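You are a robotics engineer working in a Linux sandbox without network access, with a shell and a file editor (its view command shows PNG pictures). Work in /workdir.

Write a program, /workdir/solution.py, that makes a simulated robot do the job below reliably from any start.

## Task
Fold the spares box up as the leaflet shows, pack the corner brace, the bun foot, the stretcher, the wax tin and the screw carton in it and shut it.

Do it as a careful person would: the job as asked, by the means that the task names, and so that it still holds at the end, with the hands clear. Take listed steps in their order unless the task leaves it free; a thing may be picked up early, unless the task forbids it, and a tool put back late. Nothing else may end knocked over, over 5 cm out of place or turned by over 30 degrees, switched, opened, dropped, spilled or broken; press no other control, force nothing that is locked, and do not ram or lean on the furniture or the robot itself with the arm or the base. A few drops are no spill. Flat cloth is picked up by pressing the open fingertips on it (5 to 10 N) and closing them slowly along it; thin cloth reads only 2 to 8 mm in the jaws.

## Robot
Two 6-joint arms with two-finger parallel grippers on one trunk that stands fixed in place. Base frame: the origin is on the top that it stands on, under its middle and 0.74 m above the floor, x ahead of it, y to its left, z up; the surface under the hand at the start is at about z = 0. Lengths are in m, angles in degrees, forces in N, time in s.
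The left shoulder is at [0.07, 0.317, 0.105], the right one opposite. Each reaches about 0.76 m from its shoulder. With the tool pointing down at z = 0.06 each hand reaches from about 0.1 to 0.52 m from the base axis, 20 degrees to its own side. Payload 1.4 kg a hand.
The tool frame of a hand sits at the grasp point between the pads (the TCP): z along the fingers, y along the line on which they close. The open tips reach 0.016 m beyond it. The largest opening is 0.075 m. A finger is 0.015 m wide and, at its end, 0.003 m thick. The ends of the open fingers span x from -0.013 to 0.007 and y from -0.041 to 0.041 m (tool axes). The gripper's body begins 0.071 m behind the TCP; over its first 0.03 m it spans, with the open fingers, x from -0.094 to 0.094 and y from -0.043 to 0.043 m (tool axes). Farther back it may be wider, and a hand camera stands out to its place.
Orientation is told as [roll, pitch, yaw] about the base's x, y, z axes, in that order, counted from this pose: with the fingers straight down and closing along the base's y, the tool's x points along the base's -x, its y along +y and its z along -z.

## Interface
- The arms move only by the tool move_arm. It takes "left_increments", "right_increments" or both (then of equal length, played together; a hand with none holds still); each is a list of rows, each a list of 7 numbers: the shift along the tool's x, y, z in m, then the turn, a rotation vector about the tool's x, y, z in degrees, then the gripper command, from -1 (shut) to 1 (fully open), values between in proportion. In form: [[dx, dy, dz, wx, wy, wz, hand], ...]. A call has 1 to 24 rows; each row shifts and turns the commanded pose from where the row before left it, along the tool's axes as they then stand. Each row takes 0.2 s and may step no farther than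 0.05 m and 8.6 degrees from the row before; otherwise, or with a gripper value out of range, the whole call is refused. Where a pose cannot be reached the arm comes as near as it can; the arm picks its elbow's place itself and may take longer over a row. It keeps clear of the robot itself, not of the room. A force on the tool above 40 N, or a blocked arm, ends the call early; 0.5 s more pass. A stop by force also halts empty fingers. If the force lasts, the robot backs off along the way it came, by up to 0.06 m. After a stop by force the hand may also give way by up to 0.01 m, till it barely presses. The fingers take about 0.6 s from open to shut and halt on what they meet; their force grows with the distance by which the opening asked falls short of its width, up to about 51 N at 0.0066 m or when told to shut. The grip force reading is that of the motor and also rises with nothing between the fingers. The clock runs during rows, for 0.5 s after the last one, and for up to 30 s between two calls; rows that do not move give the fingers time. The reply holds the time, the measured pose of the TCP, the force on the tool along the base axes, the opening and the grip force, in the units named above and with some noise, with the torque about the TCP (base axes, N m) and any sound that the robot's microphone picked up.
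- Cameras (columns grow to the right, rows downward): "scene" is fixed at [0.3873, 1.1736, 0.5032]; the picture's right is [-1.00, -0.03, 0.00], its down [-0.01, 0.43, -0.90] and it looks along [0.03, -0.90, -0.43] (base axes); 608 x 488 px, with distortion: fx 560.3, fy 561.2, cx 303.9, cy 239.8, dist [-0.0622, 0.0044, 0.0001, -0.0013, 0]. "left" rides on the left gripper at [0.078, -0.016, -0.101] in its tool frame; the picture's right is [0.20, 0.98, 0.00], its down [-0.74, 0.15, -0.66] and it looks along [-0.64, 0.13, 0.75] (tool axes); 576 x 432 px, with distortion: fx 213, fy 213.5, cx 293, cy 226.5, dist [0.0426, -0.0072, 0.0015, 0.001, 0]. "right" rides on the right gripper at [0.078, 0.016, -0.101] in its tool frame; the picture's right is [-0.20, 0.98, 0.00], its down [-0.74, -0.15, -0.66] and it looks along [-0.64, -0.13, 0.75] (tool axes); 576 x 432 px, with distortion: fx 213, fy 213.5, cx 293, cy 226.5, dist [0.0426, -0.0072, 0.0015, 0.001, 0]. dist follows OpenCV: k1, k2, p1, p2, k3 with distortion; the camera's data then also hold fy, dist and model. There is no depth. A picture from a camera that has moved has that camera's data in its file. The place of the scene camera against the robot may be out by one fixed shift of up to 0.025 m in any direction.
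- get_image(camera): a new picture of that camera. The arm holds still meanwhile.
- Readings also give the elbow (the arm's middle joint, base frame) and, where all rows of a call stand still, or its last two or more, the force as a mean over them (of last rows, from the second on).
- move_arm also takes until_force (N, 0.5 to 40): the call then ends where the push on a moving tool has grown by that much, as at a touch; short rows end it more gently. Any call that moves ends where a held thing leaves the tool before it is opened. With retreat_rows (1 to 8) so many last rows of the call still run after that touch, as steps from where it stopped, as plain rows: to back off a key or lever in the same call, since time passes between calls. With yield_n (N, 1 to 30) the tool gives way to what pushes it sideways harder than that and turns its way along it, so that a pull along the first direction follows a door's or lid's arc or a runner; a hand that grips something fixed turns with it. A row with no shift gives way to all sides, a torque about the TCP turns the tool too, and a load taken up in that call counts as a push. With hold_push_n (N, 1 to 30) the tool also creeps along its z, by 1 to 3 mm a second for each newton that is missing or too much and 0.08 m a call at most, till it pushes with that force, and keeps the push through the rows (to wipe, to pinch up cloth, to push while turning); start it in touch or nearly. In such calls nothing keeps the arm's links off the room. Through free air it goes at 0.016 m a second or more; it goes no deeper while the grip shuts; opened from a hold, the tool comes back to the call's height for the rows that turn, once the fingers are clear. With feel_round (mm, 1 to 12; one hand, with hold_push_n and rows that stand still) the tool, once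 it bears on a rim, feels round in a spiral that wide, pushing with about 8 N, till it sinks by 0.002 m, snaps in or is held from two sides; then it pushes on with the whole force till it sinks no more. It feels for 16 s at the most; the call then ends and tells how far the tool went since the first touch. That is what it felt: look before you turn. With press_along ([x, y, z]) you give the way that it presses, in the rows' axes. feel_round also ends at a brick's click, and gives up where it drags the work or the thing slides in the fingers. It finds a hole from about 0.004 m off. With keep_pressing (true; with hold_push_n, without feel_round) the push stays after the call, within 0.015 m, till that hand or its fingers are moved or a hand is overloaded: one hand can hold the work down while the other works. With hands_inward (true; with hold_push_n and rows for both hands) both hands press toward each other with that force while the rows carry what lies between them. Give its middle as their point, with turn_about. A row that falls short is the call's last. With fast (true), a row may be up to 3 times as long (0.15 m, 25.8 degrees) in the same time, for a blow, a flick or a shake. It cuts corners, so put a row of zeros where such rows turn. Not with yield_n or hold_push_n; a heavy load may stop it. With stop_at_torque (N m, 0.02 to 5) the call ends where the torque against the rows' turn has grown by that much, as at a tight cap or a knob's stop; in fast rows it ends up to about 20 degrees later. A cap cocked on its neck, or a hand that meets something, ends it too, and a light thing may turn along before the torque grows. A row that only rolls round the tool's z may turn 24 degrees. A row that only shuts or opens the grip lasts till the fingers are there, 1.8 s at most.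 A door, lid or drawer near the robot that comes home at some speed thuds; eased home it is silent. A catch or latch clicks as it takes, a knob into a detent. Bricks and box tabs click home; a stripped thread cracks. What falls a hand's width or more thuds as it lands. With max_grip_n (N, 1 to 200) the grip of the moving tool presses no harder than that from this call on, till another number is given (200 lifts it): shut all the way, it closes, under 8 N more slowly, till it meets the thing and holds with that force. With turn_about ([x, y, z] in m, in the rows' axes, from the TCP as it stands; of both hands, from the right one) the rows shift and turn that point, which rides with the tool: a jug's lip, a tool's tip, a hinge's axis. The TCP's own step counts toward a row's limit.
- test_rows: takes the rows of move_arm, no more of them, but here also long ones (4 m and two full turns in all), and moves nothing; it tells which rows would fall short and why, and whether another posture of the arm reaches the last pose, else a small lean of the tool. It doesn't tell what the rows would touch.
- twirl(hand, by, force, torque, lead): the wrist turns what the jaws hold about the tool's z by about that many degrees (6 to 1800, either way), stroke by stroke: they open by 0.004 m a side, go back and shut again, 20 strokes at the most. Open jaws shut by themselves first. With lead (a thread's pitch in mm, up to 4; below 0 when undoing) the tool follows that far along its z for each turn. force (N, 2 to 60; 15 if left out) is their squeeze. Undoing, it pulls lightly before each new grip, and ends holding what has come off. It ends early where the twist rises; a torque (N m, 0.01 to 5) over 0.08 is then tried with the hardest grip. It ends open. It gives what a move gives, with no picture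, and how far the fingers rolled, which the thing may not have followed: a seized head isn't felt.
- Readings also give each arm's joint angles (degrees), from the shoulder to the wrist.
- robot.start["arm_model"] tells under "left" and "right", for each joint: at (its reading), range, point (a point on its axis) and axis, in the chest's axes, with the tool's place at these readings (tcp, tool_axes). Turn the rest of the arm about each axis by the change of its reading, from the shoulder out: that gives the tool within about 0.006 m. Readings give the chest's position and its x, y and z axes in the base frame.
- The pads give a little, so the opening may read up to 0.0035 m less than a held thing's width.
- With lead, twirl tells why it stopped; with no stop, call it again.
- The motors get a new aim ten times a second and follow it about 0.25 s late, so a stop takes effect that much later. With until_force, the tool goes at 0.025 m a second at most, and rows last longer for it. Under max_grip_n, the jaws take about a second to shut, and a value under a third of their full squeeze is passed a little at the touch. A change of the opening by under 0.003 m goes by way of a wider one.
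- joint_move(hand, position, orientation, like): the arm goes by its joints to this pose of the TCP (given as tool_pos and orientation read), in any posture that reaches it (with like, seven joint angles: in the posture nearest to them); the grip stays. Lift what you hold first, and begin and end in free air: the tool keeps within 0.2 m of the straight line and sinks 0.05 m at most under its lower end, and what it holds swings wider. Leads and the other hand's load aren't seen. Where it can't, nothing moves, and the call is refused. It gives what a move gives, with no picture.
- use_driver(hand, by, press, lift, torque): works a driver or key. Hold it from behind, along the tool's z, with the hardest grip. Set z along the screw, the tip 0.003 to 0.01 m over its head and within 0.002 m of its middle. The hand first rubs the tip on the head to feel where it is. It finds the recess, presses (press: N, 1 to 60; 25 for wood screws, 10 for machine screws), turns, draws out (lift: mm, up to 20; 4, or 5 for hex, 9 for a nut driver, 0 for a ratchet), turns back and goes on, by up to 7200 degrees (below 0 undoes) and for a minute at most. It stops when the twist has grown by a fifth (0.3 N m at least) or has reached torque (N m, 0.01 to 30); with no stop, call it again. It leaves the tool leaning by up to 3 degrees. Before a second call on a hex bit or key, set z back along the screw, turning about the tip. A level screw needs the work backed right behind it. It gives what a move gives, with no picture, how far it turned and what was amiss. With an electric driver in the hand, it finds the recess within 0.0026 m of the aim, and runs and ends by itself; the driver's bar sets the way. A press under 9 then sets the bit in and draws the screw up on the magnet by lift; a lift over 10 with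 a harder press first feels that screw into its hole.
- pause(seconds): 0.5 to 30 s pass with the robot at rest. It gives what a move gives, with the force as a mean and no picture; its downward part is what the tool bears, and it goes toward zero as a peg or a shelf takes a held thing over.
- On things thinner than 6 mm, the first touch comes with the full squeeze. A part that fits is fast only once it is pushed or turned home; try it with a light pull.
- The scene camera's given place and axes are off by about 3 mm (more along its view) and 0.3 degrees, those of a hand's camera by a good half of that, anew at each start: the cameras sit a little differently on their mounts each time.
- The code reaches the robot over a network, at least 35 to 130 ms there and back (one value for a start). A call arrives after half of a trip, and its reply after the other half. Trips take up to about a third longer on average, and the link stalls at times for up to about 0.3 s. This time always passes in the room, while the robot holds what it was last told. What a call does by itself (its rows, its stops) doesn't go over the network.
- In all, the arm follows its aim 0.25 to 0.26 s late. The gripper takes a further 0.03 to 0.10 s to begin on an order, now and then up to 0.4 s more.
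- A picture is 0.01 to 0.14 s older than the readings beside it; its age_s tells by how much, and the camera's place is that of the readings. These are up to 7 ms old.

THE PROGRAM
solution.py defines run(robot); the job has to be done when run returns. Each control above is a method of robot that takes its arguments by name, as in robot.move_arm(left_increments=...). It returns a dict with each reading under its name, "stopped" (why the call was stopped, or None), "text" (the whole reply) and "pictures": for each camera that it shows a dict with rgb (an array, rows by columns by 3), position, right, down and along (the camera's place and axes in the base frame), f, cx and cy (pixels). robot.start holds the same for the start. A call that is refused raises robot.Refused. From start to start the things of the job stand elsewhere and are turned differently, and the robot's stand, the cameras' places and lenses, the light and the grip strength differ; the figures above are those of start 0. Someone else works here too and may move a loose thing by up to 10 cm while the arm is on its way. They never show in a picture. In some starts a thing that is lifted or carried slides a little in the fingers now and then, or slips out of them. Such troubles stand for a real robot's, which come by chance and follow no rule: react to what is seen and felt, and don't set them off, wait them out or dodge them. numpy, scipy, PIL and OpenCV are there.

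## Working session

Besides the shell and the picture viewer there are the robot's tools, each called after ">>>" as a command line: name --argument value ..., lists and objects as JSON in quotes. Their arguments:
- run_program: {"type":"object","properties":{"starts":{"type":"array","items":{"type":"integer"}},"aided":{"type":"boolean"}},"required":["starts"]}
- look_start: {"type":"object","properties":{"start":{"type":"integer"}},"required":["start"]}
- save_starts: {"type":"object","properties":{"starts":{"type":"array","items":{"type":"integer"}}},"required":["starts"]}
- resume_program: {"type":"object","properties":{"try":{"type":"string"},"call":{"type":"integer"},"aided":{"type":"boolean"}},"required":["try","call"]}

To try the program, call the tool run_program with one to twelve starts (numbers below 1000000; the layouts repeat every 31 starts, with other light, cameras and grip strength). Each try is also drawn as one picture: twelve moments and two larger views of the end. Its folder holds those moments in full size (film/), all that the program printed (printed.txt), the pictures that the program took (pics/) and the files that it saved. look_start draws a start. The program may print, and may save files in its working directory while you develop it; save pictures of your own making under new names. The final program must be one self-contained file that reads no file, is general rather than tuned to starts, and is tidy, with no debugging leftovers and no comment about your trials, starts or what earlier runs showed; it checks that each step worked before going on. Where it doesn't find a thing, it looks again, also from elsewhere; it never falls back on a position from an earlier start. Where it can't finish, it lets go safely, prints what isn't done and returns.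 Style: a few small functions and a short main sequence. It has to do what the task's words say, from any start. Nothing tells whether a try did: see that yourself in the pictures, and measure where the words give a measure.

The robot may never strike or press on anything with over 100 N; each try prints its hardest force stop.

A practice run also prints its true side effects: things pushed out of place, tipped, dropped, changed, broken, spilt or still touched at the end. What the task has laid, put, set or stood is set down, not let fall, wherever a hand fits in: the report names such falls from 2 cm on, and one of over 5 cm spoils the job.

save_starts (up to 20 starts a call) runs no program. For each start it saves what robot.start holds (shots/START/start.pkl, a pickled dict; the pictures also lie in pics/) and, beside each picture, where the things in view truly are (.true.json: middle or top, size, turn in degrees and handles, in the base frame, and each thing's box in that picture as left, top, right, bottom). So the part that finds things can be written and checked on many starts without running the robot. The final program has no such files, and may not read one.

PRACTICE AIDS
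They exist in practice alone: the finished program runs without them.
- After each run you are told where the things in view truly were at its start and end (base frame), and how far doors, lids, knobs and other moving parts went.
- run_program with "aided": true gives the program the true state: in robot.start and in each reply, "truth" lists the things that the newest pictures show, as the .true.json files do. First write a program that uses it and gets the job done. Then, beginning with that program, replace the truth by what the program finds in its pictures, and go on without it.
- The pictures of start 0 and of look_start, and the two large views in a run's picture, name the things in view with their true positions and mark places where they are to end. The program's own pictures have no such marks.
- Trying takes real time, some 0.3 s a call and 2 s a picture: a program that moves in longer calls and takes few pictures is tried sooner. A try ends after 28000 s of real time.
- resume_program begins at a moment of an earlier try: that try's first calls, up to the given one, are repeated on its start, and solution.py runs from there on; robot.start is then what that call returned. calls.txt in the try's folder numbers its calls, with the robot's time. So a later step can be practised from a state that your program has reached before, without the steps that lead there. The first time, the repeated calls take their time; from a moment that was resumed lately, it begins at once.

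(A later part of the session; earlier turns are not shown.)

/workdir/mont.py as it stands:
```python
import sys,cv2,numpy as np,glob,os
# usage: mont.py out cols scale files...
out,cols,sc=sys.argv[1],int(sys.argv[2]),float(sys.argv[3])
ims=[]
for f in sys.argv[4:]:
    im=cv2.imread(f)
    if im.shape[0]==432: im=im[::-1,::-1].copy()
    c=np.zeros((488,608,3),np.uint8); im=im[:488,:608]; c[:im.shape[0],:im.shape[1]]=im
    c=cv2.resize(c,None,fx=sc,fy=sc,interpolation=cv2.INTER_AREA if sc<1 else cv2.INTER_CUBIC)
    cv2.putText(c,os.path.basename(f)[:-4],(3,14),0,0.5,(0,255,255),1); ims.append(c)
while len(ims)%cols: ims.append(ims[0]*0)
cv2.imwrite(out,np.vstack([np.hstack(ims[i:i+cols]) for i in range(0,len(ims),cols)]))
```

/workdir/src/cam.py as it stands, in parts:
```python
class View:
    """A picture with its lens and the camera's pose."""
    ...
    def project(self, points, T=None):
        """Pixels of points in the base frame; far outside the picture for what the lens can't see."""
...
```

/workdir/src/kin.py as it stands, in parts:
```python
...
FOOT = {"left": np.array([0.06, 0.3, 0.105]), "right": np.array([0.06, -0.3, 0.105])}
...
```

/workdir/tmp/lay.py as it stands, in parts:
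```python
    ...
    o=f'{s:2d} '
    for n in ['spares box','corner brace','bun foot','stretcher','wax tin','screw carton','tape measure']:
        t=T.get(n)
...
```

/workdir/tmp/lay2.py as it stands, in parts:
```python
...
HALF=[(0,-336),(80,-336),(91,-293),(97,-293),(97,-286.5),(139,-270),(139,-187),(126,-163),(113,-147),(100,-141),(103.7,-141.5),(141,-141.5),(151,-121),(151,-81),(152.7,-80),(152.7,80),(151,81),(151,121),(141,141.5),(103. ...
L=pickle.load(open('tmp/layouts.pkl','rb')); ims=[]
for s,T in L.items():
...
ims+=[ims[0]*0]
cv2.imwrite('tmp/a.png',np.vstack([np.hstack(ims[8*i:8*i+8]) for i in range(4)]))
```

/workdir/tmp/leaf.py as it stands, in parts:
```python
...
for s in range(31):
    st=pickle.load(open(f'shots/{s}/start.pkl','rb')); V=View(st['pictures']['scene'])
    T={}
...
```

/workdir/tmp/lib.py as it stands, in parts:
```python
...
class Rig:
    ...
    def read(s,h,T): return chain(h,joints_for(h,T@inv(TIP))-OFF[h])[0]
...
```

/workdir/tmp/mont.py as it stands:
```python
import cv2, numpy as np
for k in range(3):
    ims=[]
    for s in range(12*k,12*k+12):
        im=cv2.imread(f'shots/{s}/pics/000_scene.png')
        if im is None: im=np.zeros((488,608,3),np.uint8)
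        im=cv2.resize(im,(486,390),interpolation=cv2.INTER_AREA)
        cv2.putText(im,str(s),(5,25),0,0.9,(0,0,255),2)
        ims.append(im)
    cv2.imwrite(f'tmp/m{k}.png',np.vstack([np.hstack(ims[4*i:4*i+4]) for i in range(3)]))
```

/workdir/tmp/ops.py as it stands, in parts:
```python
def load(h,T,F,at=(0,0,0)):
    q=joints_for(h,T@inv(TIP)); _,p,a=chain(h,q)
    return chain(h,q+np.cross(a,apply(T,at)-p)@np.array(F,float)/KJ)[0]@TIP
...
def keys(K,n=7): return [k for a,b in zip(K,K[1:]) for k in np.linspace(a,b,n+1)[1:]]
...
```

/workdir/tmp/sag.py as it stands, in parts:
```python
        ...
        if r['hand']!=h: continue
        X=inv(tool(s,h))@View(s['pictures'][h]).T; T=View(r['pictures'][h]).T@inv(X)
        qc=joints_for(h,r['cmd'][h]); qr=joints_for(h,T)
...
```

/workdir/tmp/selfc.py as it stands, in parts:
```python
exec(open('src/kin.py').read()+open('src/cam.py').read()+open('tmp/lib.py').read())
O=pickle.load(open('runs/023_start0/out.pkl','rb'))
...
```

```bash
cd /workdir; for r in 024 030 037 038 039; do d=$(ls -d runs/${r}_* | head -1); echo "=== $d"; cut -c1-230 $d/printed.txt | sed 's/LBE.*//'; done
```

```text
=== runs/024_start0
left front ear t252 l[75.1 55.6 30.6] e[5.4 3.9 1.6] F[ 0.9  0.4 -0.6] w2 [0.34, 0.294, 0.003] 139.0 1 LFE135 LS89 
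free t258 [0.34, 0.294, 0.002] 139.0 0 LFE76 LS78
carried t272 [0.362, 0.334, 0.002] 139.0 0 RS78 RFE76
right back ear t297 l[-76.4 -55.5  30. ] e[0.5 1.2 1.2] F[-0.5 -0.7 -0.1] w2 [0.362, 0.336, 0.004] 139.0 2 RBE133 RS86 BW2 RFE76 
free t302 [0.362, 0.336, 0.002] 139.0 0 RBE75 RS78 
carried t316 [0.324, 0.29, 0.002] 140.0 0 RS78 RFE76 RBE75 
inner wall
|touch4 d10 z3 p-6 w60 g0 F3  |down24 d7 z-3 p-3 w60 g0 F24  |sq d7 z-3 p-2 w56 g18 F22 WT2 |roll d-3 z-1 p32 w45 g10 F15 IW27 WT8 |back d-5 z-3 p-2 w51 g0 F20 IW9 WT-1 
|sq d-4 z-3 p-3 w46 g20 F22 IW9 WT-2 |roll d-2 z-2 p31 w45 g18 F19 IW36 WT6 |back d-5 z-3 p-2 w51 g0 F19 IW14 WT-2 
|sq d-4 z-3 p-3 w46 g20 F21 IW13 WT-2 |roll d-1 z-2 p31 w44 g19 F19 IW42 WT4 |back d-4 z-3 p-2 w51 g0 F21 IW17 WT-2 
|sq d-4 z-3 p-2 w45 g17 F20 IW16 WT-2 |roll d-1 z-3 p31 w44 g16 F18 IW46 WT3 |back d-4 z-3 p-2 w51 g0 F22 IW22 
|sq d-3 z-3 p-3 w44 g17 F21 IW23 |roll d-2 z-0 p31 w40 g18 F18 IW56 WT3 |back d-2 z-3 p-2 w51 g0 F22 IW27 
! ['stopped in row 4 (left hand): the held thing left the tool; the commanded p']
|sq d-2 z-3 p-4 w36 g3 F23 IW38 WT1 ! ['stopped in row 24 (left hand): the held thing left the tool; the commanded ']
|shut d-1 z-2 p4 w3 g6 F15 IW88 WT5 |open d-3 z-2 p-1 w75 g1 F12 IW48 
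grip t395 l[  3.4 144.5  28.2] e[3.4 2.7 4.7] F[-0.5 -0.2  3.1] w2 [0.312, 0.28, 0.002] 140.0 0 IW84 WT6 RFE75 LFE68
a30 t397 l[  3.9 139.6  51.5] e[ 3.9  8.9 -2.1] F[ 1.4  3.9 -0.3] w2 [0.312, 0.28, 0.009] 140.0 4 LID1 IW80 WT7 FW6 RFE75 LFE68 BW3
a60 t399 l[  4.7 130.4  80.5] e[ 4.6 22.9  6.8] F[-1.3  5.   1. ] w2 [0.311, 0.279, 0.021] 140.0 11 LID4 IW80 WT7 FW9 RFE75 LFE68 BW7 
a100 t401 l[  3.8 102.3  97.7] e[ 4.5 35.5 18.9] F[-0.7  4.6  0.9] w2 [0.312, 0.279, 0.015] 140.0 9 LID1 IW58 WT5 FW48 RFE76 BW7 LFE72
free t408 [0.312, 0.28, 0.002] 140.0 0 IW46 WT1 FW32 RFE76 LFE76
up t414 l[  0.3 121.1  81.7] e[ 0.3  1.9 -4.1] F[ 0.1  0.3 -0.9] w69 [0.312, 0.28, 0.002] 140.0 0 IW48 WT1 FW26 RFE76 LFE76
t50.0 t416 l[-14.3  48.2  69.2] e[-0.2  1.5 -2.8] F[ 0.1  0.8 -0.2] w73 [0.312, 0.28, 0.002] 140.0 0 RFE76 FW26 IW48 WT1 RS74
t95.0 t418 l[-13.6  46.2  38.2] e[ 1.   0.5 -0.4] F[-0.7  0.3 -0.8] w73 [0.312, 0.28, 0.002] 140.0 0 RFE76 FW26 WT1 IW48 RS74
t130.0 t420 l[-12.7  51.1  11.1] e[ 0.4 -1.5 -2.8] F[-0.7 -0.2 -0.2] w37 [0.312, 0.28, 0.002] 140.0 0 FW26 RFE76 WT1 IW48 RS74 LFE76
t180.0 t423 l[-4.8 73.2  6.7] e[ 0.4 -1.4 -2.4] F[-0.5  0.3  0.1] w7 [0.312, 0.28, 0.002] 140.0 0 FW26 WT1 RFE76 IW48 LFE76
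squeeze t424 l[-4.9 73.6  6.7] e[ 0.3 -1.  -2.4] F[-0.1 -0.8 -0.3] w0 [0.312, 0.28, 0.002] 140.0 0 FW26 WT1 RFE76 IW48 LFE76
free t427 [0.312, 0.28, 0.002] 140.0 0 IW48 FW26 RFE76 WT1 LFE76
=== runs/030_start0
[143.2  30.4   0.    0. ] B [  1.6 144.5  34.3] A [142.4  34.3] F [0.6 0.4 2.1] w2 g51 [0.312, 0.28] 0 IW82 LFE68 RFE75 WT8
[130.2  54.  -15.    0. ] B [  1.1 131.8  48.9] A [129.7  48.4] F [2.1 7.9 1.3] w2 g51 [0.312, 0.28] 1 BW1 FW12 IW84 LFE68 RFE75 WT9
[104.4  78.4 -20.    0. ] B [  1.1 106.3  75.7] A [104.2  75. ] F [1.2 6.1 3.1] w2 g51 [0.312, 0.28] 0 FW53 IW54 LFE75 RFE77 WT4
[ 71.4  85.4 -20.    0. ] B [ 0.8 71.3 86.7] A [69.2 86. ] F [0.7 4.1 6.4] w2 g51 [0.312, 0.28] 0 FW91 IW23 LFE92 RFE92 WT-2
[ 61.4  82.  -10.   30. ] B [-7.4 42.4 71. ] A [12.5 68.1] F [-0.2  1.7  1.9] w30 g1 [0.312, 0.28] 0 FW92 IW66 LFE99 RFE97 RS76 WT5
[48.6 68.1  0.  30. ] B [-8.  40.6 66.1] A [10.7 66.8] F [1.  0.6 7.1] w30 g0 [0.312, 0.28] 0 FW92 IW72 LFE100 RFE98 RS76 WT5
[47.4 61.8  0.  30. ] B [-9.3 41.8 59.3] A [12.3 60. ] F [ 0.6 -3.2 14.9] w30 g0 [0.312, 0.28] 0 FW92 IW80 LFE100 RFE98 RS77 WT5
[49.3 55.5  0.  30. ] B [-8.8 50.1 55.3] A [21.  55.2] F [ 1.1 -7.2 15.4] w29 g0 [0.312, 0.28] 0 FW85 IW91 LFE91 RFE88 RS79 WT7
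[54.  36.8 -5.  30. ] B [-8.3 50.2 50.1] A [21.3 47.8] F [ -2.3 -10.7  18.7] w29 g0 [0.312, 0.28] 0 FW85 IW97 LFE91 RFE88 RS80 WT7
[ 58.4  22.5 -15.   24. ] B [-7.9 57.4 25.7] A [34.8 19.7] F [-1.7 -6.9  5.9] w23 g0 [0.312, 0.28] 0 FW90 IW124 LFE90 RFE90 RS85 WT16
[ 60.7  10.5 -20.   22. ] B [-7.7 57.9  9.3] A [36.9  2.2] F [-0.4 -5.1  6.9] w22 g0 [0.312, 0.28] 0 FW90 IW126 LFE90 RFE90 RS86 WT24
[ 60.7   7.5 -20.   22. ] B [-10.3  54.6   3.8] A [33.8 -3.1] F [ 0.3 -6.1 24.4] w22 g0 [0.312, 0.28] 0 FW90 IW126 LFE90 RFE90 RS86 WT23
[ 66.3   9.6 -20.   28. ] B [-10.   57.3   5. ] A [35.7 -2.2] F [-1.2 -9.3 25.3] w23 g0 [0.312, 0.28] 0 FW90 IW128 LFE90 RFE90 RS87 WT22
[ 71.9  11.6 -20.   34. ] B [-10.   60.8   5.5] A [36.  -2.4] F [ 0.2 -7.5 25.2] w26 g0 [0.312, 0.28] 0 FW90 IW139 LFE90 RFE90 RS90 WT14
[ 77.6  13.7 -20.   40. ] B [-10.4  70.7   9.7] A [34.8 -2.2] F [ -1.6 -10.1  26. ] w38 g0 [0.313, 0.28] 0 FW91 IW130 LFE90 RFE90 RS91 WT38
[ 83.2  15.7 -20.   46. ] B [-10.3  75.7  11.4] A [34.9 -1.9] F [-0.5 -8.1 26.6] w43 g0 [0.313, 0.28] 0 FW91 IW125 LFE90 RFE90 RS91 WT52
[ 58.8   6.8 -20.   20. ] B [-7.5 54.2  7.3] A [35.7  1. ] F [-0.6 -2.2 15.8] w20 g0 [0.313, 0.28] 0 FW88 IW116 LFE89 RS89 WT32
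[ 58.8  16.8 -20.   20. ] B [-7.3 54.1 10.5] A [35.2  4.2] F [-0.4 -1.9 -1.3] w20 g0 [0.313, 0.28] 0 FW87 IW113 LFE89 RS89 WT32
free t493 [0.313, 0.28, 0.002] 140.0 0 IW83 WT23 FW52 RS78 LFE78
=== runs/037_start0
[ 60.  24. -15.   0.] B [-7.1 57.3 22.6] A [57.3 22.6] F [-1.5 -6.2  2. ] w0 g35 [0.312, 0.28] 0 FW90 IW126 LFE90 RFE90 RS86 WT15
[ 60.  26. -30.   0.] B [-49.7  63.7  29. ] A [63.7 29. ] F [ 2.4 -3.7  2.1] w0 g35 [0.31, 0.283] 0 FW90 IW129 RFE90 RS86 WT13
[ 62.  28. -45.   0.] B [-49.6  63.7  29. ] A [63.7 29. ] F [ 1.7 -3.6  2. ] w0 g35 [0.31, 0.283] 0 FW90 IW129 RFE90 RS86 WT12
[ 63.  28. -60.   0.] B [-49.8  63.9  28.4] A [63.9 28.4] F [ 1.  -4.5  1.6] w0 g35 [0.31, 0.283] 0 FW90 IW130 RFE90 RS87 WT12
[ 90.5  73.6 -60.   55. ] B [-53.5  89.6  70.7] A [61.8 22.9] F [ 1.5 -3.8  0.6] w55 g0 [0.31, 0.283] 0 FW90 IW130 RFE90 RS87 WT15
[118.  24.   0.  55.] B [-54.6 117.7  24.5] A [62.2 24.2] F [-1.1 -4.3  0.4] w56 g2 [0.31, 0.283] 0 FW90 IW131 RFE90 RS87 WT13
! ['stopped in row 7 (left hand): the held thing left the tool; the commanded p']
[86. 14.  0. 28.] B [-54.5  90.6  16.8] A [62.3 16.3] F [-0.2 -1.6  2.6] w28 g1 [0.309, 0.283] 0 FW90 IW128 RFE90 RS87 WT21
! ['stopped in row 4 (left hand): the held thing left the tool; the commanded p']
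[ 0. 12.  0. -3.  0.] tip [-56.1  75.6  15.2] palm [52.9 74.9 85.1] F [-0.3  0.2  5.6] w25.9 g3 0 FW90 IW128 WT26
[ 0. 12.  0.  0.  0.] tip [-57.4  83.7  14.9] palm [52.3 82.2 83.7] F [-0.7 -0.8  2.2] w8.4 g47 0 FW91 IW122 WT57
[ 0. 18.  0.  0.  0.] tip [-59.5  81.6  12.8] palm [57.1 81.4 69. ] F [-0.6 -0.9  0.6] w11.3 g6 0 FW90 IW121 WT54
[ 0. 25.  0.  0.  5.] tip [-61.6  81.8  18.6] palm [60.7 81.3 61. ] F [-4.  -1.4 10. ] w11.6 g6 0 FW90 IW120 WT55
[ 0. 25.  0.  0. 15.] tip [-61.4  82.4  18.3] palm [61.1 81.2 60.1] F [-2.7  1.1 18.9] w11.1 g4 0 FW90 IW119 WT57
[ 0. 25.  0.  0. 25.] tip [-63.9  80.7  14.7] palm [59.5 79.  53.9] F [-2.3  0.2 25.5] w11.1 g4 0 FW90 IW108 WT69
[ 0. 25.  0.  0. 29.] tip [-64.1  80.7  14.5] palm [59.4 79.4 53.3] F [-1.2  0.5 29.2] w11.0 g4 0 FW90 IW107 WT70
[ 0. 25.  0.  0. 32.] tip [-64.1  80.8  14.2] palm [59.4 79.3 53. ] F [-0.3  0.8 32.9] w11.0 g3 0 FW90 IW107 WT70
[ 0. 25.  0.  0. 34.] tip [-64.1  81.   14.1] palm [59.4 79.5 52.7] F [ 0.2  0.2 35.2] w11.0 g3 0 FW90 IW107 WT70
[ 0. 20.  0.  0.  0.] tip [-61.3  82.8  12.9] palm [58.2 81.5 62.7] F [0.3 0.8 1.9] w10.7 g2 0 FW90 IW113 WT65
[ 0. 15.  0.  0.  0.] tip [-61.1  74.5  12.3] palm [53.2 74.3 73. ] F [ 0.9 -0.9  1.7] w29.9 g1 0 FW88 IW102 WT53
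free t462 [0.309, 0.283, 0.002] 141.0 0 RFE89 IW102 FW88 WT53 RS88
=== runs/038_start0
[ 0. 25.  0.  0. 32.] tip [-64.   81.1  14.6] palm [59.5 79.  53.2] F [-1.7  0.2 33.6] w10.1 g21 0 FW90 IW108 WT70
[ 0. 25.  0.  0. 32.] tip [-64.   81.2  14.5] palm [59.6 78.9 53.1] F [-1.7  0.5 33.6] w10.0 g20 0 FW90 IW108 WT70
[ 0. 25.  0.  0. 32.] tip [-64.   81.3  14.5] palm [59.5 79.  53.1] F [-2.3  0.  33.7] w9.9 g20 0 FW90 IW108 WT70
[ 0. 25.  0.  0. 32.] tip [-64.   81.3  14.5] palm [59.5 79.  53.1] F [-2.1 -0.1 32.8] w9.8 g20 0 FW90 IW109 WT70
[ 0. 25.  0.  0. 32.] tip [-64.1  81.9  14.4] palm [59.4 78.9 53. ] F [-2.5 -1.8 33. ] w9.0 g28 0 BW-2 FW90 IW110 WT70
[ 0. 25.  0.  0. 32.] tip [-64.1  81.9  14.4] palm [59.4 78.7 53. ] F [-3.7  0.2 33.6] w8.8 g51 0 BW-2 FW90 IW110 WT71
! ['heard: click, click']
[ 0. 25.  0.  0. 32.] tip [-64.6  82.   12.9] palm [59.1 78.8 50.8] F [-2.5 -1.1 32. ] w10.1 g3 0 BW-1 FW90 IW91 WT89
[ 0. 20.  0.  0.  0.] tip [-61.1  83.5  12.5] palm [58.4 83.  62.3] F [1.1 2.3 1. ] w9.9 g2 0 FW90 IW92 WT88
[ 0. 15.  0.  0.  0.] tip [-58.9  77.4  10. ] palm [55.  76.9 71.5] F [ 0.   0.4 -1. ] w29.9 g0 0 FW89 IW92 WT87
free t479 [0.309, 0.283, 0.002] 141.0 0 RFE90 IW92 FW89 WT87 RS89
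=== runs/039_start0
carried t495 [0.421, 0.382, 0.002] 141.0 0 WT83 IW96 FW90 RFE90 RS89 LS89 RBE74 
lid flap
|touch6 d7 z3 p-4 w54 g1 F7  |down1 d5 z-3 p-1 w54 g0 F27  |sq d6 z-2 p-2 w48 g18 F23  |roll d0 z1 p36 w33 g0 F16 FL13 |back d-3 z-2 p-1 w44 g0 F25 FL10 
|sq d-1 z-2 p-2 w39 g18 F24 FL9 |roll d2 z1 p35 w39 g16 F23 FL48 |back d-1 z-2 p-1 w46 g0 F26 FL18 
|sq d0 z-2 p-2 w39 g20 F25 FL18 |roll d2 z1 p35 w37 g19 F23 FL58 |back d0 z-3 p-2 w45 g0 F25 FL25 
|sq d0 z-2 p-2 w37 g18 F25 FL25 |roll d2 z2 p35 w34 g17 F22 FL67 |back d-1 z-2 p-1 w45 g0 F24 FL34 
|sq d1 z-2 p-3 w30 g6 F26 FL43 ! ['stopped in row 2 (left hand): the held thing left the tool; the commanded p']
|shut d4 z0 p46 w4 g16 F16 FL131 |open d1 z0 p1 w74 g0 F14 FL74 
end t553 [0.422, 0.382, 0.002] 141.0 0 FL74 RBE74 
left lid wing
|touch3 d9 z1 p-5 w53 g1 F5  |down-1 d8 z-3 p-3 w53 g0 F26  |sq d9 z-4 p-2 w51 g19 F24 LW1 |roll d6 z-4 p35 w36 g0 F15 LW8 |back d1 z-2 p-2 w45 g4 F24 LW8 
|sq d3 z-3 p-2 w44 g17 F23 LW8 |roll d2 z-5 p35 w39 g17 F19 LW47 |back d-3 z-2 p-1 w44 g0 F24 LW19 
|sq d-1 z-4 p-2 w39 g18 F23 LW19 |roll d2 z-5 p35 w37 g16 F19 LW58 |back d-3 z-2 p-1 w44 g0 F24 LW27 
|sq d-0 z-3 p-2 w36 g18 F23 LW30 |roll d2 z-3 p35 w29 g16 F20 LW75 |back d-0 z-3 p-2 w44 g1 F23 LW38 
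|sq d1 z-3 p-4 w29 g2 F23 LW47 |shut d-1 z-3 p54 w7 g46 F26 LW134 |open d-1 z-1 p1 w75 g0 F13 LW76 
end t613 [0.417, 0.381, 0.002] 141.0 0 LW76 FL74 
right lid wing
|touch7 d4 z0 p-3 w53 g2 F7  |down-4 d0 z-4 p-0 w52 g0 F28  |sq d2 z-3 p-2 w41 g20 F24  |roll d4 z-1 p37 w39 g20 F19 RW41 |back d-1 z-3 p-1 w44 g0 F23 RW14 
|sq d-0 z-3 p-2 w39 g18 F22 RW14 |roll d3 z-1 p36 w38 g16 F20 RW53 |back d1 z-3 p-1 w44 g1 F22 RW23 
|sq d1 z-2 p-2 w37 g18 F22 RW24 |roll d4 z-1 p36 w35 g18 F22 RW65 |back d0 z-3 p-1 w44 g0 F22 RW30 
|sq d1 z-2 p-3 w28 g4 F22 RW45 |shut d5 z-1 p43 w5 g22 F18 RW126 ! ['left hand out of reach, approached as far as the arm can: row 10 (row 10: t']
Traceback (most recent call last):
  File "solution.py", line 320, in run
    f=Fold(g,L,'right lid wing',-1,0); g.jgo(L,f.G(0,80)); g.shot('left'); f.erect(last=45); f.leave(); g.shot('left','scene')
                                                                           ~~~~~~~^^^^^^^^^
  File "solution.py", line 218, in erect
    roll=last; s.sweep(d,0,roll,g.r[h+'_width']*1000,2,12,14); s.rep('shut'); s.sweep(d,roll,0,2,75,12); s.rep('open'); g.go(h,P(d,10,0,75)); print()
                                                                              ~~~~~~~^^^^^^^^^^^^^^^^^^
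  File "solution.py", line 221, in sweep
    s.g.send({s.h:path+path[-1:]*hold},max_grip_n=200)
    ~~~~~~~~^^^^^^^^^^^^^^^^^^^^^^^^^^^^^^^^^^^^^^^^^^
  File "solution.py", line 150, in send
    if 'out of reach' in s.r['text']: raise Exception(s.r['text'][:200])
                                      ^^^^^^^^^^^^^^^^^^^^^^^^^^^^^^^^^^
Exception: time_s: 658.0
left_tool_pos: [0.175, 0.2909, 0.0205]
left_orientation: [4.4, -1.1, 52.4]
left_contact_force: [0.8, 0.2, 13.0]
left_torque: [-0.32, -0.29, 0.06]
left_width: 0.0747
left_finger_force: 0.
```

```bash
cd /workdir; cat > tmp/t.py <<'E'
exec(open('src/kin.py').read()+open('src/cam.py').read())
import pickle
L=pickle.load(open('tmp/layouts.pkl','rb'))
xs,ys=np.meshgrid(np.arange(1.2,-.4,-.007),np.arange(1.0,-.6,-.007),indexing='ij'); P=np.stack([xs,ys,0*xs],-1); ims=[]
for s in range(31):
    st=pickle.load(open(f'shots/{s}/start.pkl','rb')); V=View(st['pictures']['scene']); px=V.project(P).astype(np.float32)
    im=cv2.remap(V.rgb[...,::-1].copy(),px[...,0],px[...,1],1)
    u=(P-FOOT['left'])@[np.cos(np.radians(-49)),np.sin(np.radians(-49)),0]
    im[abs(u)<.004]=(0,0,255); im[abs(u-.64)<.004]=(0,0,255)
    cv2.putText(im,str(s),(5,20),0,.6,(0,255,255)); ims.append(im)
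    print(s,L[s].get('tape measure',{}).get('centre'),L[s].get('tape measure',{}).get('yaw'),round(L[s]['leaflet']['yaw']+180),end=' | ')
ims+=[ims[0]*0]
cv2.imwrite('tmp/a.png',np.vstack([np.hstack(ims[8*i:8*i+8]) for i in range(4)]))
E
python3 tmp/t.py
```

```text
0 [0.198, -0.071, 0.019] -49.0 40 | 1 [0.128, -0.141, 0.019] -49.0 42 | 2 [0.128, -0.141, 0.019] -49.0 28 | 3 [0.128, -0.141, 0.019] -49.0 46 | 4 [0.198, -0.071, 0.019] -49.0 37 | 5 [0.198, -0.071, 0.019] -49.0 45 | 6 [0.198, -0.071, 0.019] -49.0 48 | 7 [0.128, -0.141, 0.019] -49.0 45 | 8 [0.198, -0.071, 0.019] -49.0 38 | 9 [0.163, -0.106, 0.019] -49.0 43 | 10 [0.198, -0.071, 0.019] -49.0 46 | 11 [0.198, -0.071, 0.019] -49.0 49 | 12 [0.128, -0.141, 0.019] -49.0 48 | 13 [0.198, -0.071, 0.019] -49.0 48 | 14 [0.128, -0.141, 0.019] -49.0 48 | 15 [0.198, -0.071, 0.019] -49.0 47 | 16 [0.198, -0.071, 0.019] -49.0 32 | 17 [0.198, -0.071, 0.019] -49.0 45 | 18 [0.128, -0.141, 0.019] -49.0 43 | 19 [0.198, -0.071, 0.019] -49.0 40 | 20 [0.198, -0.071, 0.019] -49.0 48 | 21 [0.128, -0.141, 0.019] -49.0 46 | 22 [0.198, -0.071, 0.019] -49.0 55 | 23 [0.198, -0.071, 0.019] -49.0 48 | 24 [0.198, -0.071, 0.019] -49.0 52 | 25 [0.198, -0.071, 0.019] -49.0 59 | 26 [0.198, -0.071, 0.019] -49.0 48 | 27 [0.198, -0.071, 0.019] -49.0 52 | 28 [0.198, -0.071, 0.019] -49.0 41 | 29 [0.198, -0.071, 0.019] -49.0 47 | 30 [0.198, -0.071, 0.019] -49.0 42 | 
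```

View /workdir/tmp/a.png

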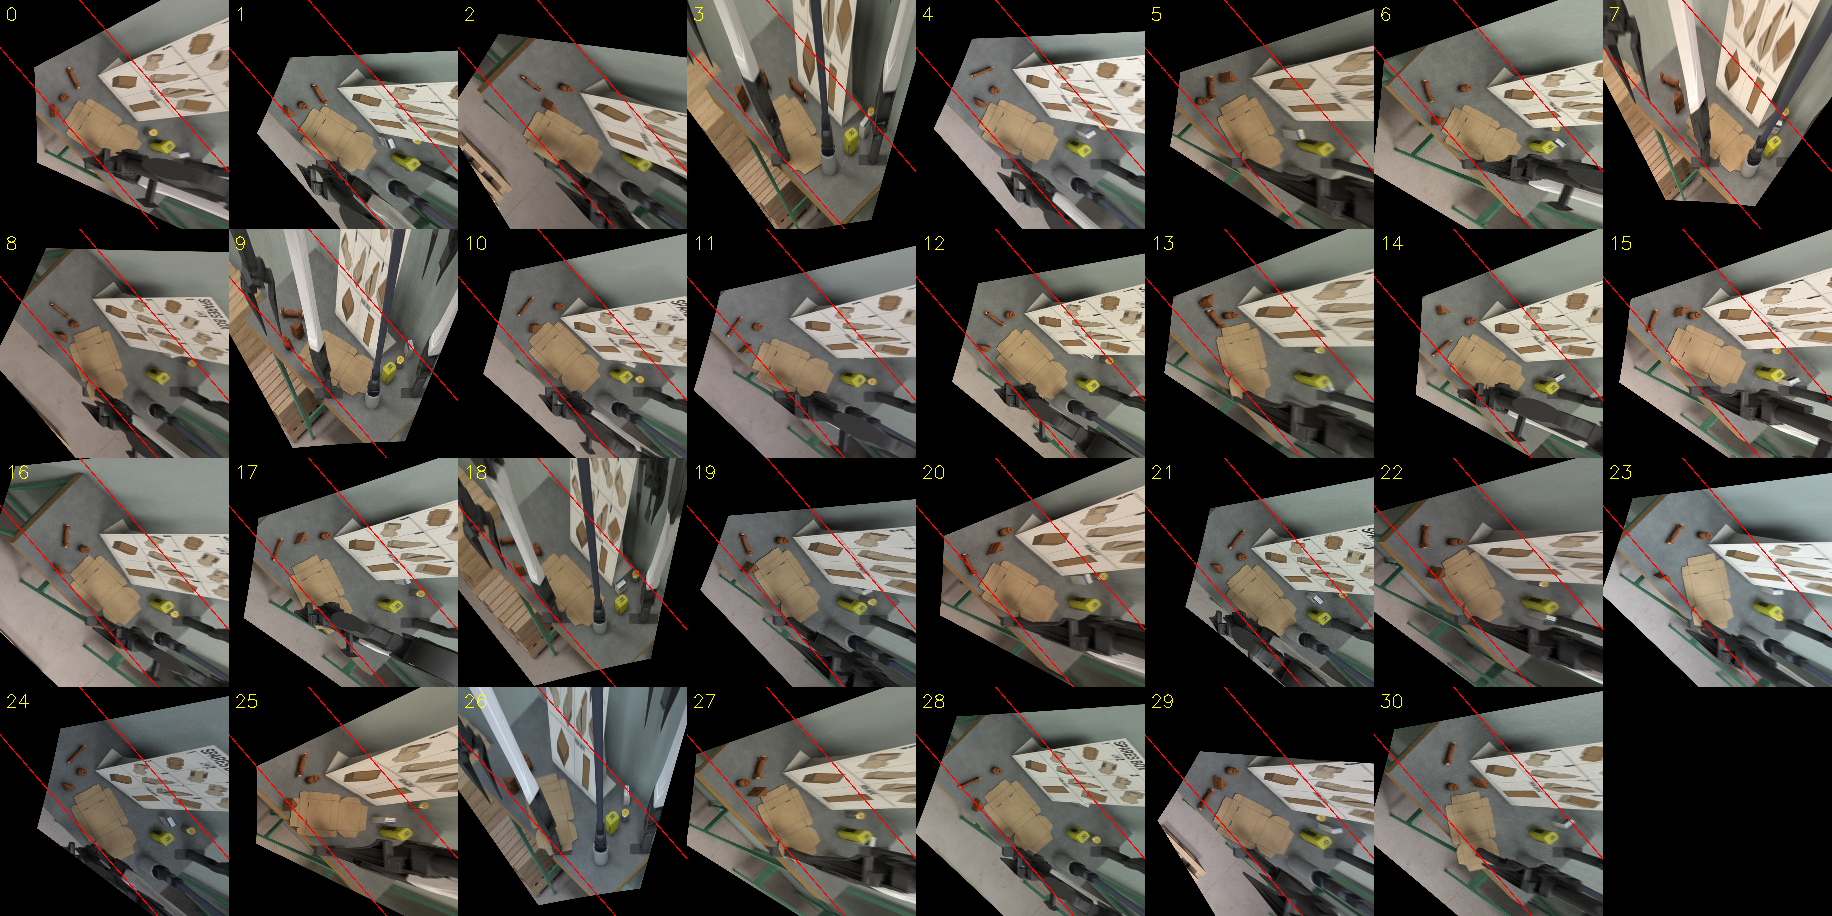

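```bash
cd /workdir; ls runs/069_start0/pics/*left.png | tail -4; ls runs/005_start5/pics/*.png | wc -l; ls runs/006_start12/pics/*.png | wc -l; python3 mont.py tmp/a.png 3 1 $(ls runs/069_start0/pics/*left.png | tail -4) $(ls runs/005_start5/pics/*left.png | sed -n 5p) $(ls runs/006_start12/pics/*right.png | sed -n 3p)
```

```text
runs/069_start0/pics/389_left.png
runs/069_start0/pics/400_left.png
runs/069_start0/pics/423_left.png
runs/069_start0/pics/434_left.png
30
32
```

View /workdir/tmp/a.png

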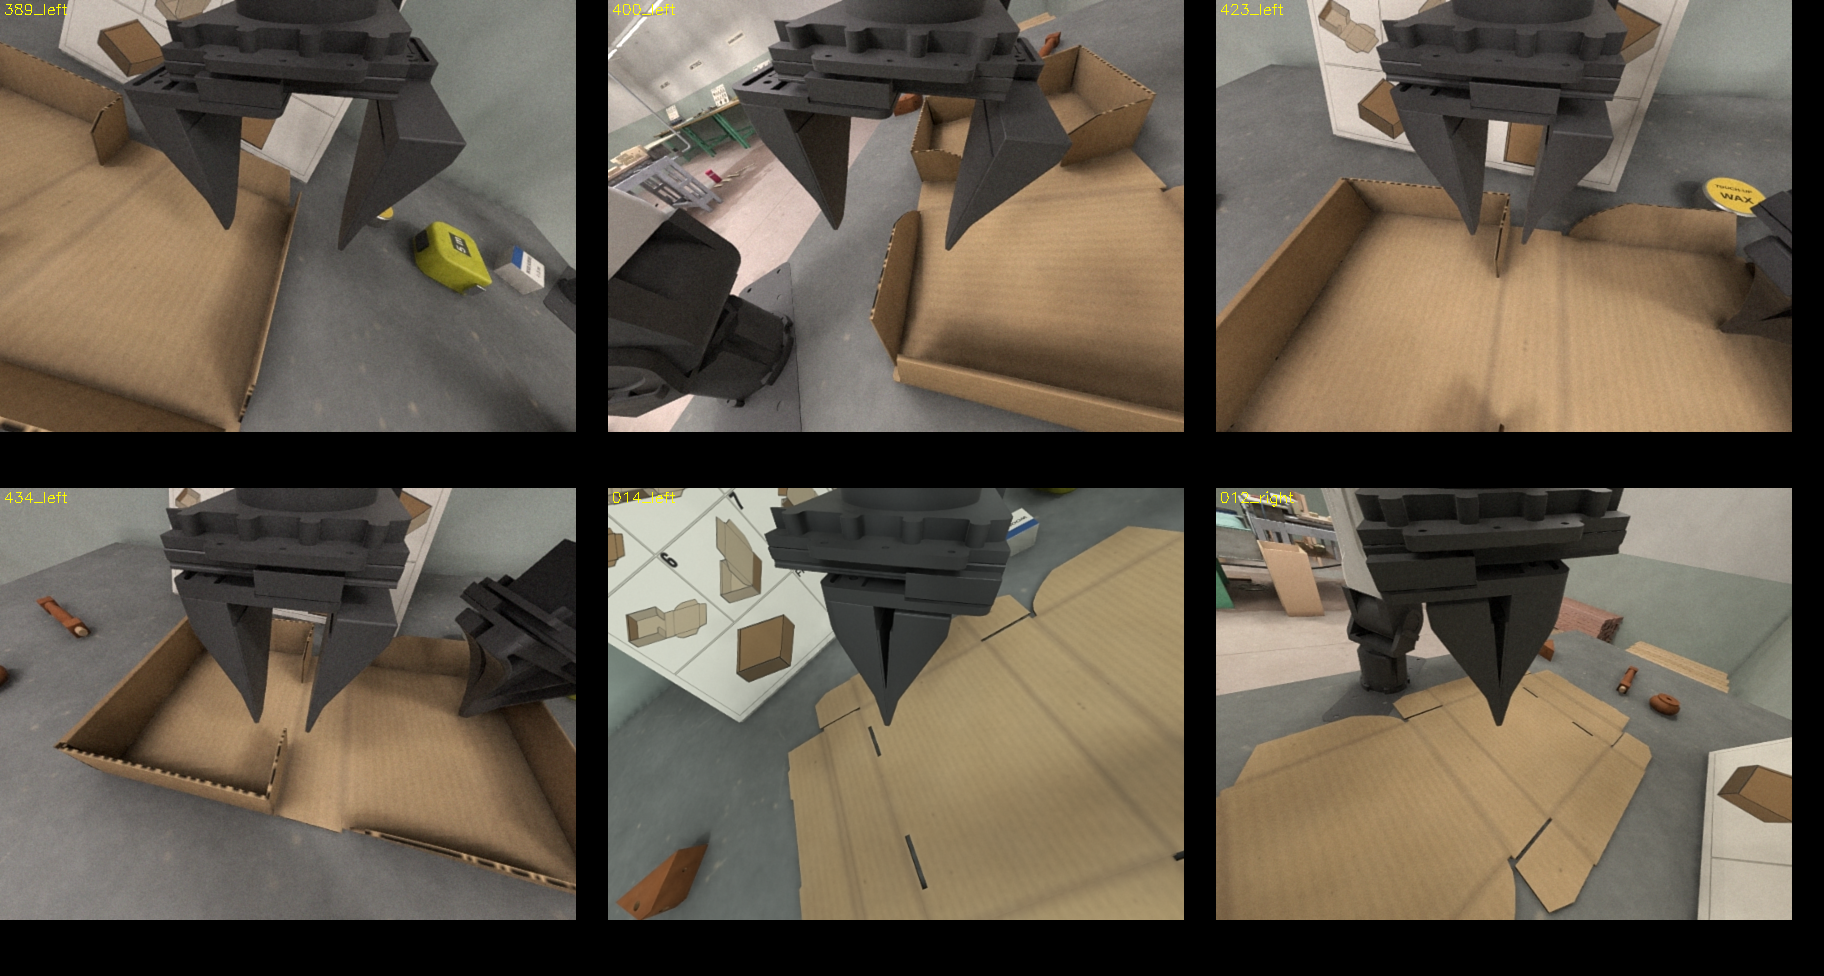

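```bash
cd /workdir; ls runs/005_start5/*.pkl runs/006_start12/*.pkl; python3 tmp/fit2.py $(ls runs/005_start5/*.pkl | head -1) left | head -2; python3 tmp/fit2.py $(ls runs/006_start12/*.pkl| head -1) right | head -2; python3 - <<'E'
import pickle,numpy as np
L=pickle.load(open('tmp/layouts.pkl','rb'))
for s,T in L.items():
    o=f'{s}:'
    for n in('stretcher','corner brace','bun foot','wax tin','screw carton'):
        t=T.get(n)
        if not t: o+=' -'; continue
        f=np.array([.06,.3 if n in('stretcher','corner brace','bun foot') else -.3]); d=np.array(t['centre'][:2])-f; az=np.degrees(np.arctan2(d[1],d[0]))
        o+=f" {n.split()[-1][:2]}{np.linalg.norm(d)*1000:.0f}"+(f"/{(t['yaw']-az+90)%180-90:.0f}" if n[-1] in 'ren' and 'tin' not in n else '')
    print(o,end=' |\n'[1+s%2])
st=pickle.load(open('shots/3/start.pkl','rb')); print(st['arm_model']['left'].keys(), st['pictures']['left'].keys(), st.keys())
log=pickle.load(open('runs/072_start0/log.pkl','rb')); print(log[-1][1].get('pictures',{}).keys()); print(log[-1][1]['truth'][:3])
E
```

```text
runs/005_start5/log.pkl
runs/006_start12/log.pkl
left off [-0.11  0.25 -0.07  0.62  0.4   0.47] sag deg/Nm [ 0.   -0.01  0.03  0.28 -1.47  0.08] cam [-0.04 -0.01  0.02] [-0.7  0.4 -1.2] box [-2.6 -1.2 -1.4] rms [0.13 0.12 0.14 0.15 0.24 0.12]
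seg [ 0.3  1.1  0.   0.   0.5  1.2  0.5  0.2 -0.2  0.  -2.3 -1.2 -0.3  0.   0.   0.  -0.2 -0.1 -0.2  0.   0.2 -0.6  0.  -1.3  0.  -0.7 -0.3  0.2  0. ]
right off [ 0.69  0.02  0.49 -1.2  -1.29 -5.08] sag deg/Nm [ 0.    0.05 -0.02  0.38  0.46  0.33] cam [-0.03  0.09  0.05] [ 0.  -0.7  4.6] box [13.9  1.6 -1.5] rms [0.18 0.11 0.1  0.12 0.1  0.24]
seg [ 0.6  1.5  0.   0.   1.   1.5  0.7  0.3 -0.1  0.  -1.9 -0.8  0.   0.   0.2  0.   0.1  0.2  0.1  0.   0.5 -0.3  0.  -0.9  0.  -0.5 -1.1 -0.4  0.5]
0: st629/7 br501/-40 fo533 ti360 ca125/52|1: st509/20 br496/9 fo477 ti211 ca317/-32
2: st596/30 br422/8 fo529 - ca216/40|3: st441/58 br446/-63 fo494 ti263 ca189/-55
4: st686/-90 br504/33 fo541 ti284 ca285/87|5: st578/-25 br598/27 fo543 ti353 ca401/-36
6: st622/-19 br441/87 fo538 ti287 ca200/15|7: st583/41 br418/-72 fo459 ti309 ca255/46
8: st640/26 br488/11 fo516 ti219 ca309/81|9: st577/59 br436/74 fo418 ti219 ca279/2
10: st648/-60 br503/-73 fo598 ti144 ca275/34|11: st617/-75 br453/88 fo535 ti153 ca347/-45
12: st526/36 br388/43 fo532 ti219 ca308/28|13: st575/16 br713/-28 fo570 ti364 ca161/-33
14: st402/-85 br621/30 fo506 ti350 ca141/87|15: st620/-56 br592/-69 fo534 ti337 ca114/70
16: st660/-29 br491/16 fo534 ti153 ca299/34|17: st625/-56 br613/-45 fo600 ti211 ca334/-2
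18: st588/66 br385/17 fo452 ti276 ca253/-89|19: st633/-11 br490/-78 fo573 ti176 ca277/82
20: st530/-15 br526/-46 fo621 ti330 ca372/-14|21: st587/-47 br453/13 fo463 ti208 ca248/4
22: st691/-36 br451/-65 fo575 ti337 ca181/-0|23: st672/-54 br470/25 fo625 ti167 ca310/59
24: st702/-58 br513/45 fo577 ti180 ca297/-5|25: st632/-34 br450/-52 fo518 ti317 ca354/34
26: - br495/53 fo582 ti244 ca353/-22|27: st622/-36 br476/-74 fo586 ti320 ca153/-68
28: st593/78 br439/-58 fo590 ti143 ca398/37|29: st494/-72 br543/-23 fo588 ti326 ca223/69
30: st715/-35 br493/34 fo502 ti367 ca226/-71|dict_keys(['at', 'range', 'point', 'axis', 'slides', 'tcp', 'tool_axes']) dict_keys(['position', 'right', 'down', 'along', 'f', 'cx', 'cy', 'fy', 'dist', 'model', 'age_s', 'rgb']) dict_keys(['stopped', 'text', 'time_s', 'left_tool_pos', 'left_orientation', 'left_contact_force', 'left_torque', 'left_width', 'left_finger_force', 'left_joint angles', 'left_elbow', 'right_tool_pos', 'right_orientation', 'right_contact_force', 'right_torque', 'right_width', 'right_finger_force', 'right_joint angles', 'right_elbow', 'chest position', 'chest axes', 'pictures', 'arm_model'])
dict_keys([])
[{'name': 'spares box', 'centre': [0.343, 0.288, 0.002], 'size': [0.203, 0.168, 0.003], 'yaw': 145.0, 'tilt': 0, 'foot_top_z': [0.0, 0.003]}, {'name': 'corner brace', 'centre': [0.435, 0.632, 0.016], 'size': [0.084, 0.036, 0.031], 'yaw': -178.0, 'tilt': 0, 'foot_top_z': [0.0, 0.031]}, {'name': 'bun foot', 'centre': [0.523, 0.565, 0.014], 'size': [0.052, 0.052, 0.028], 'yaw': -6.0, 'tilt': 0, 'foot_top_z': [0.0, 0.028]}]
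```

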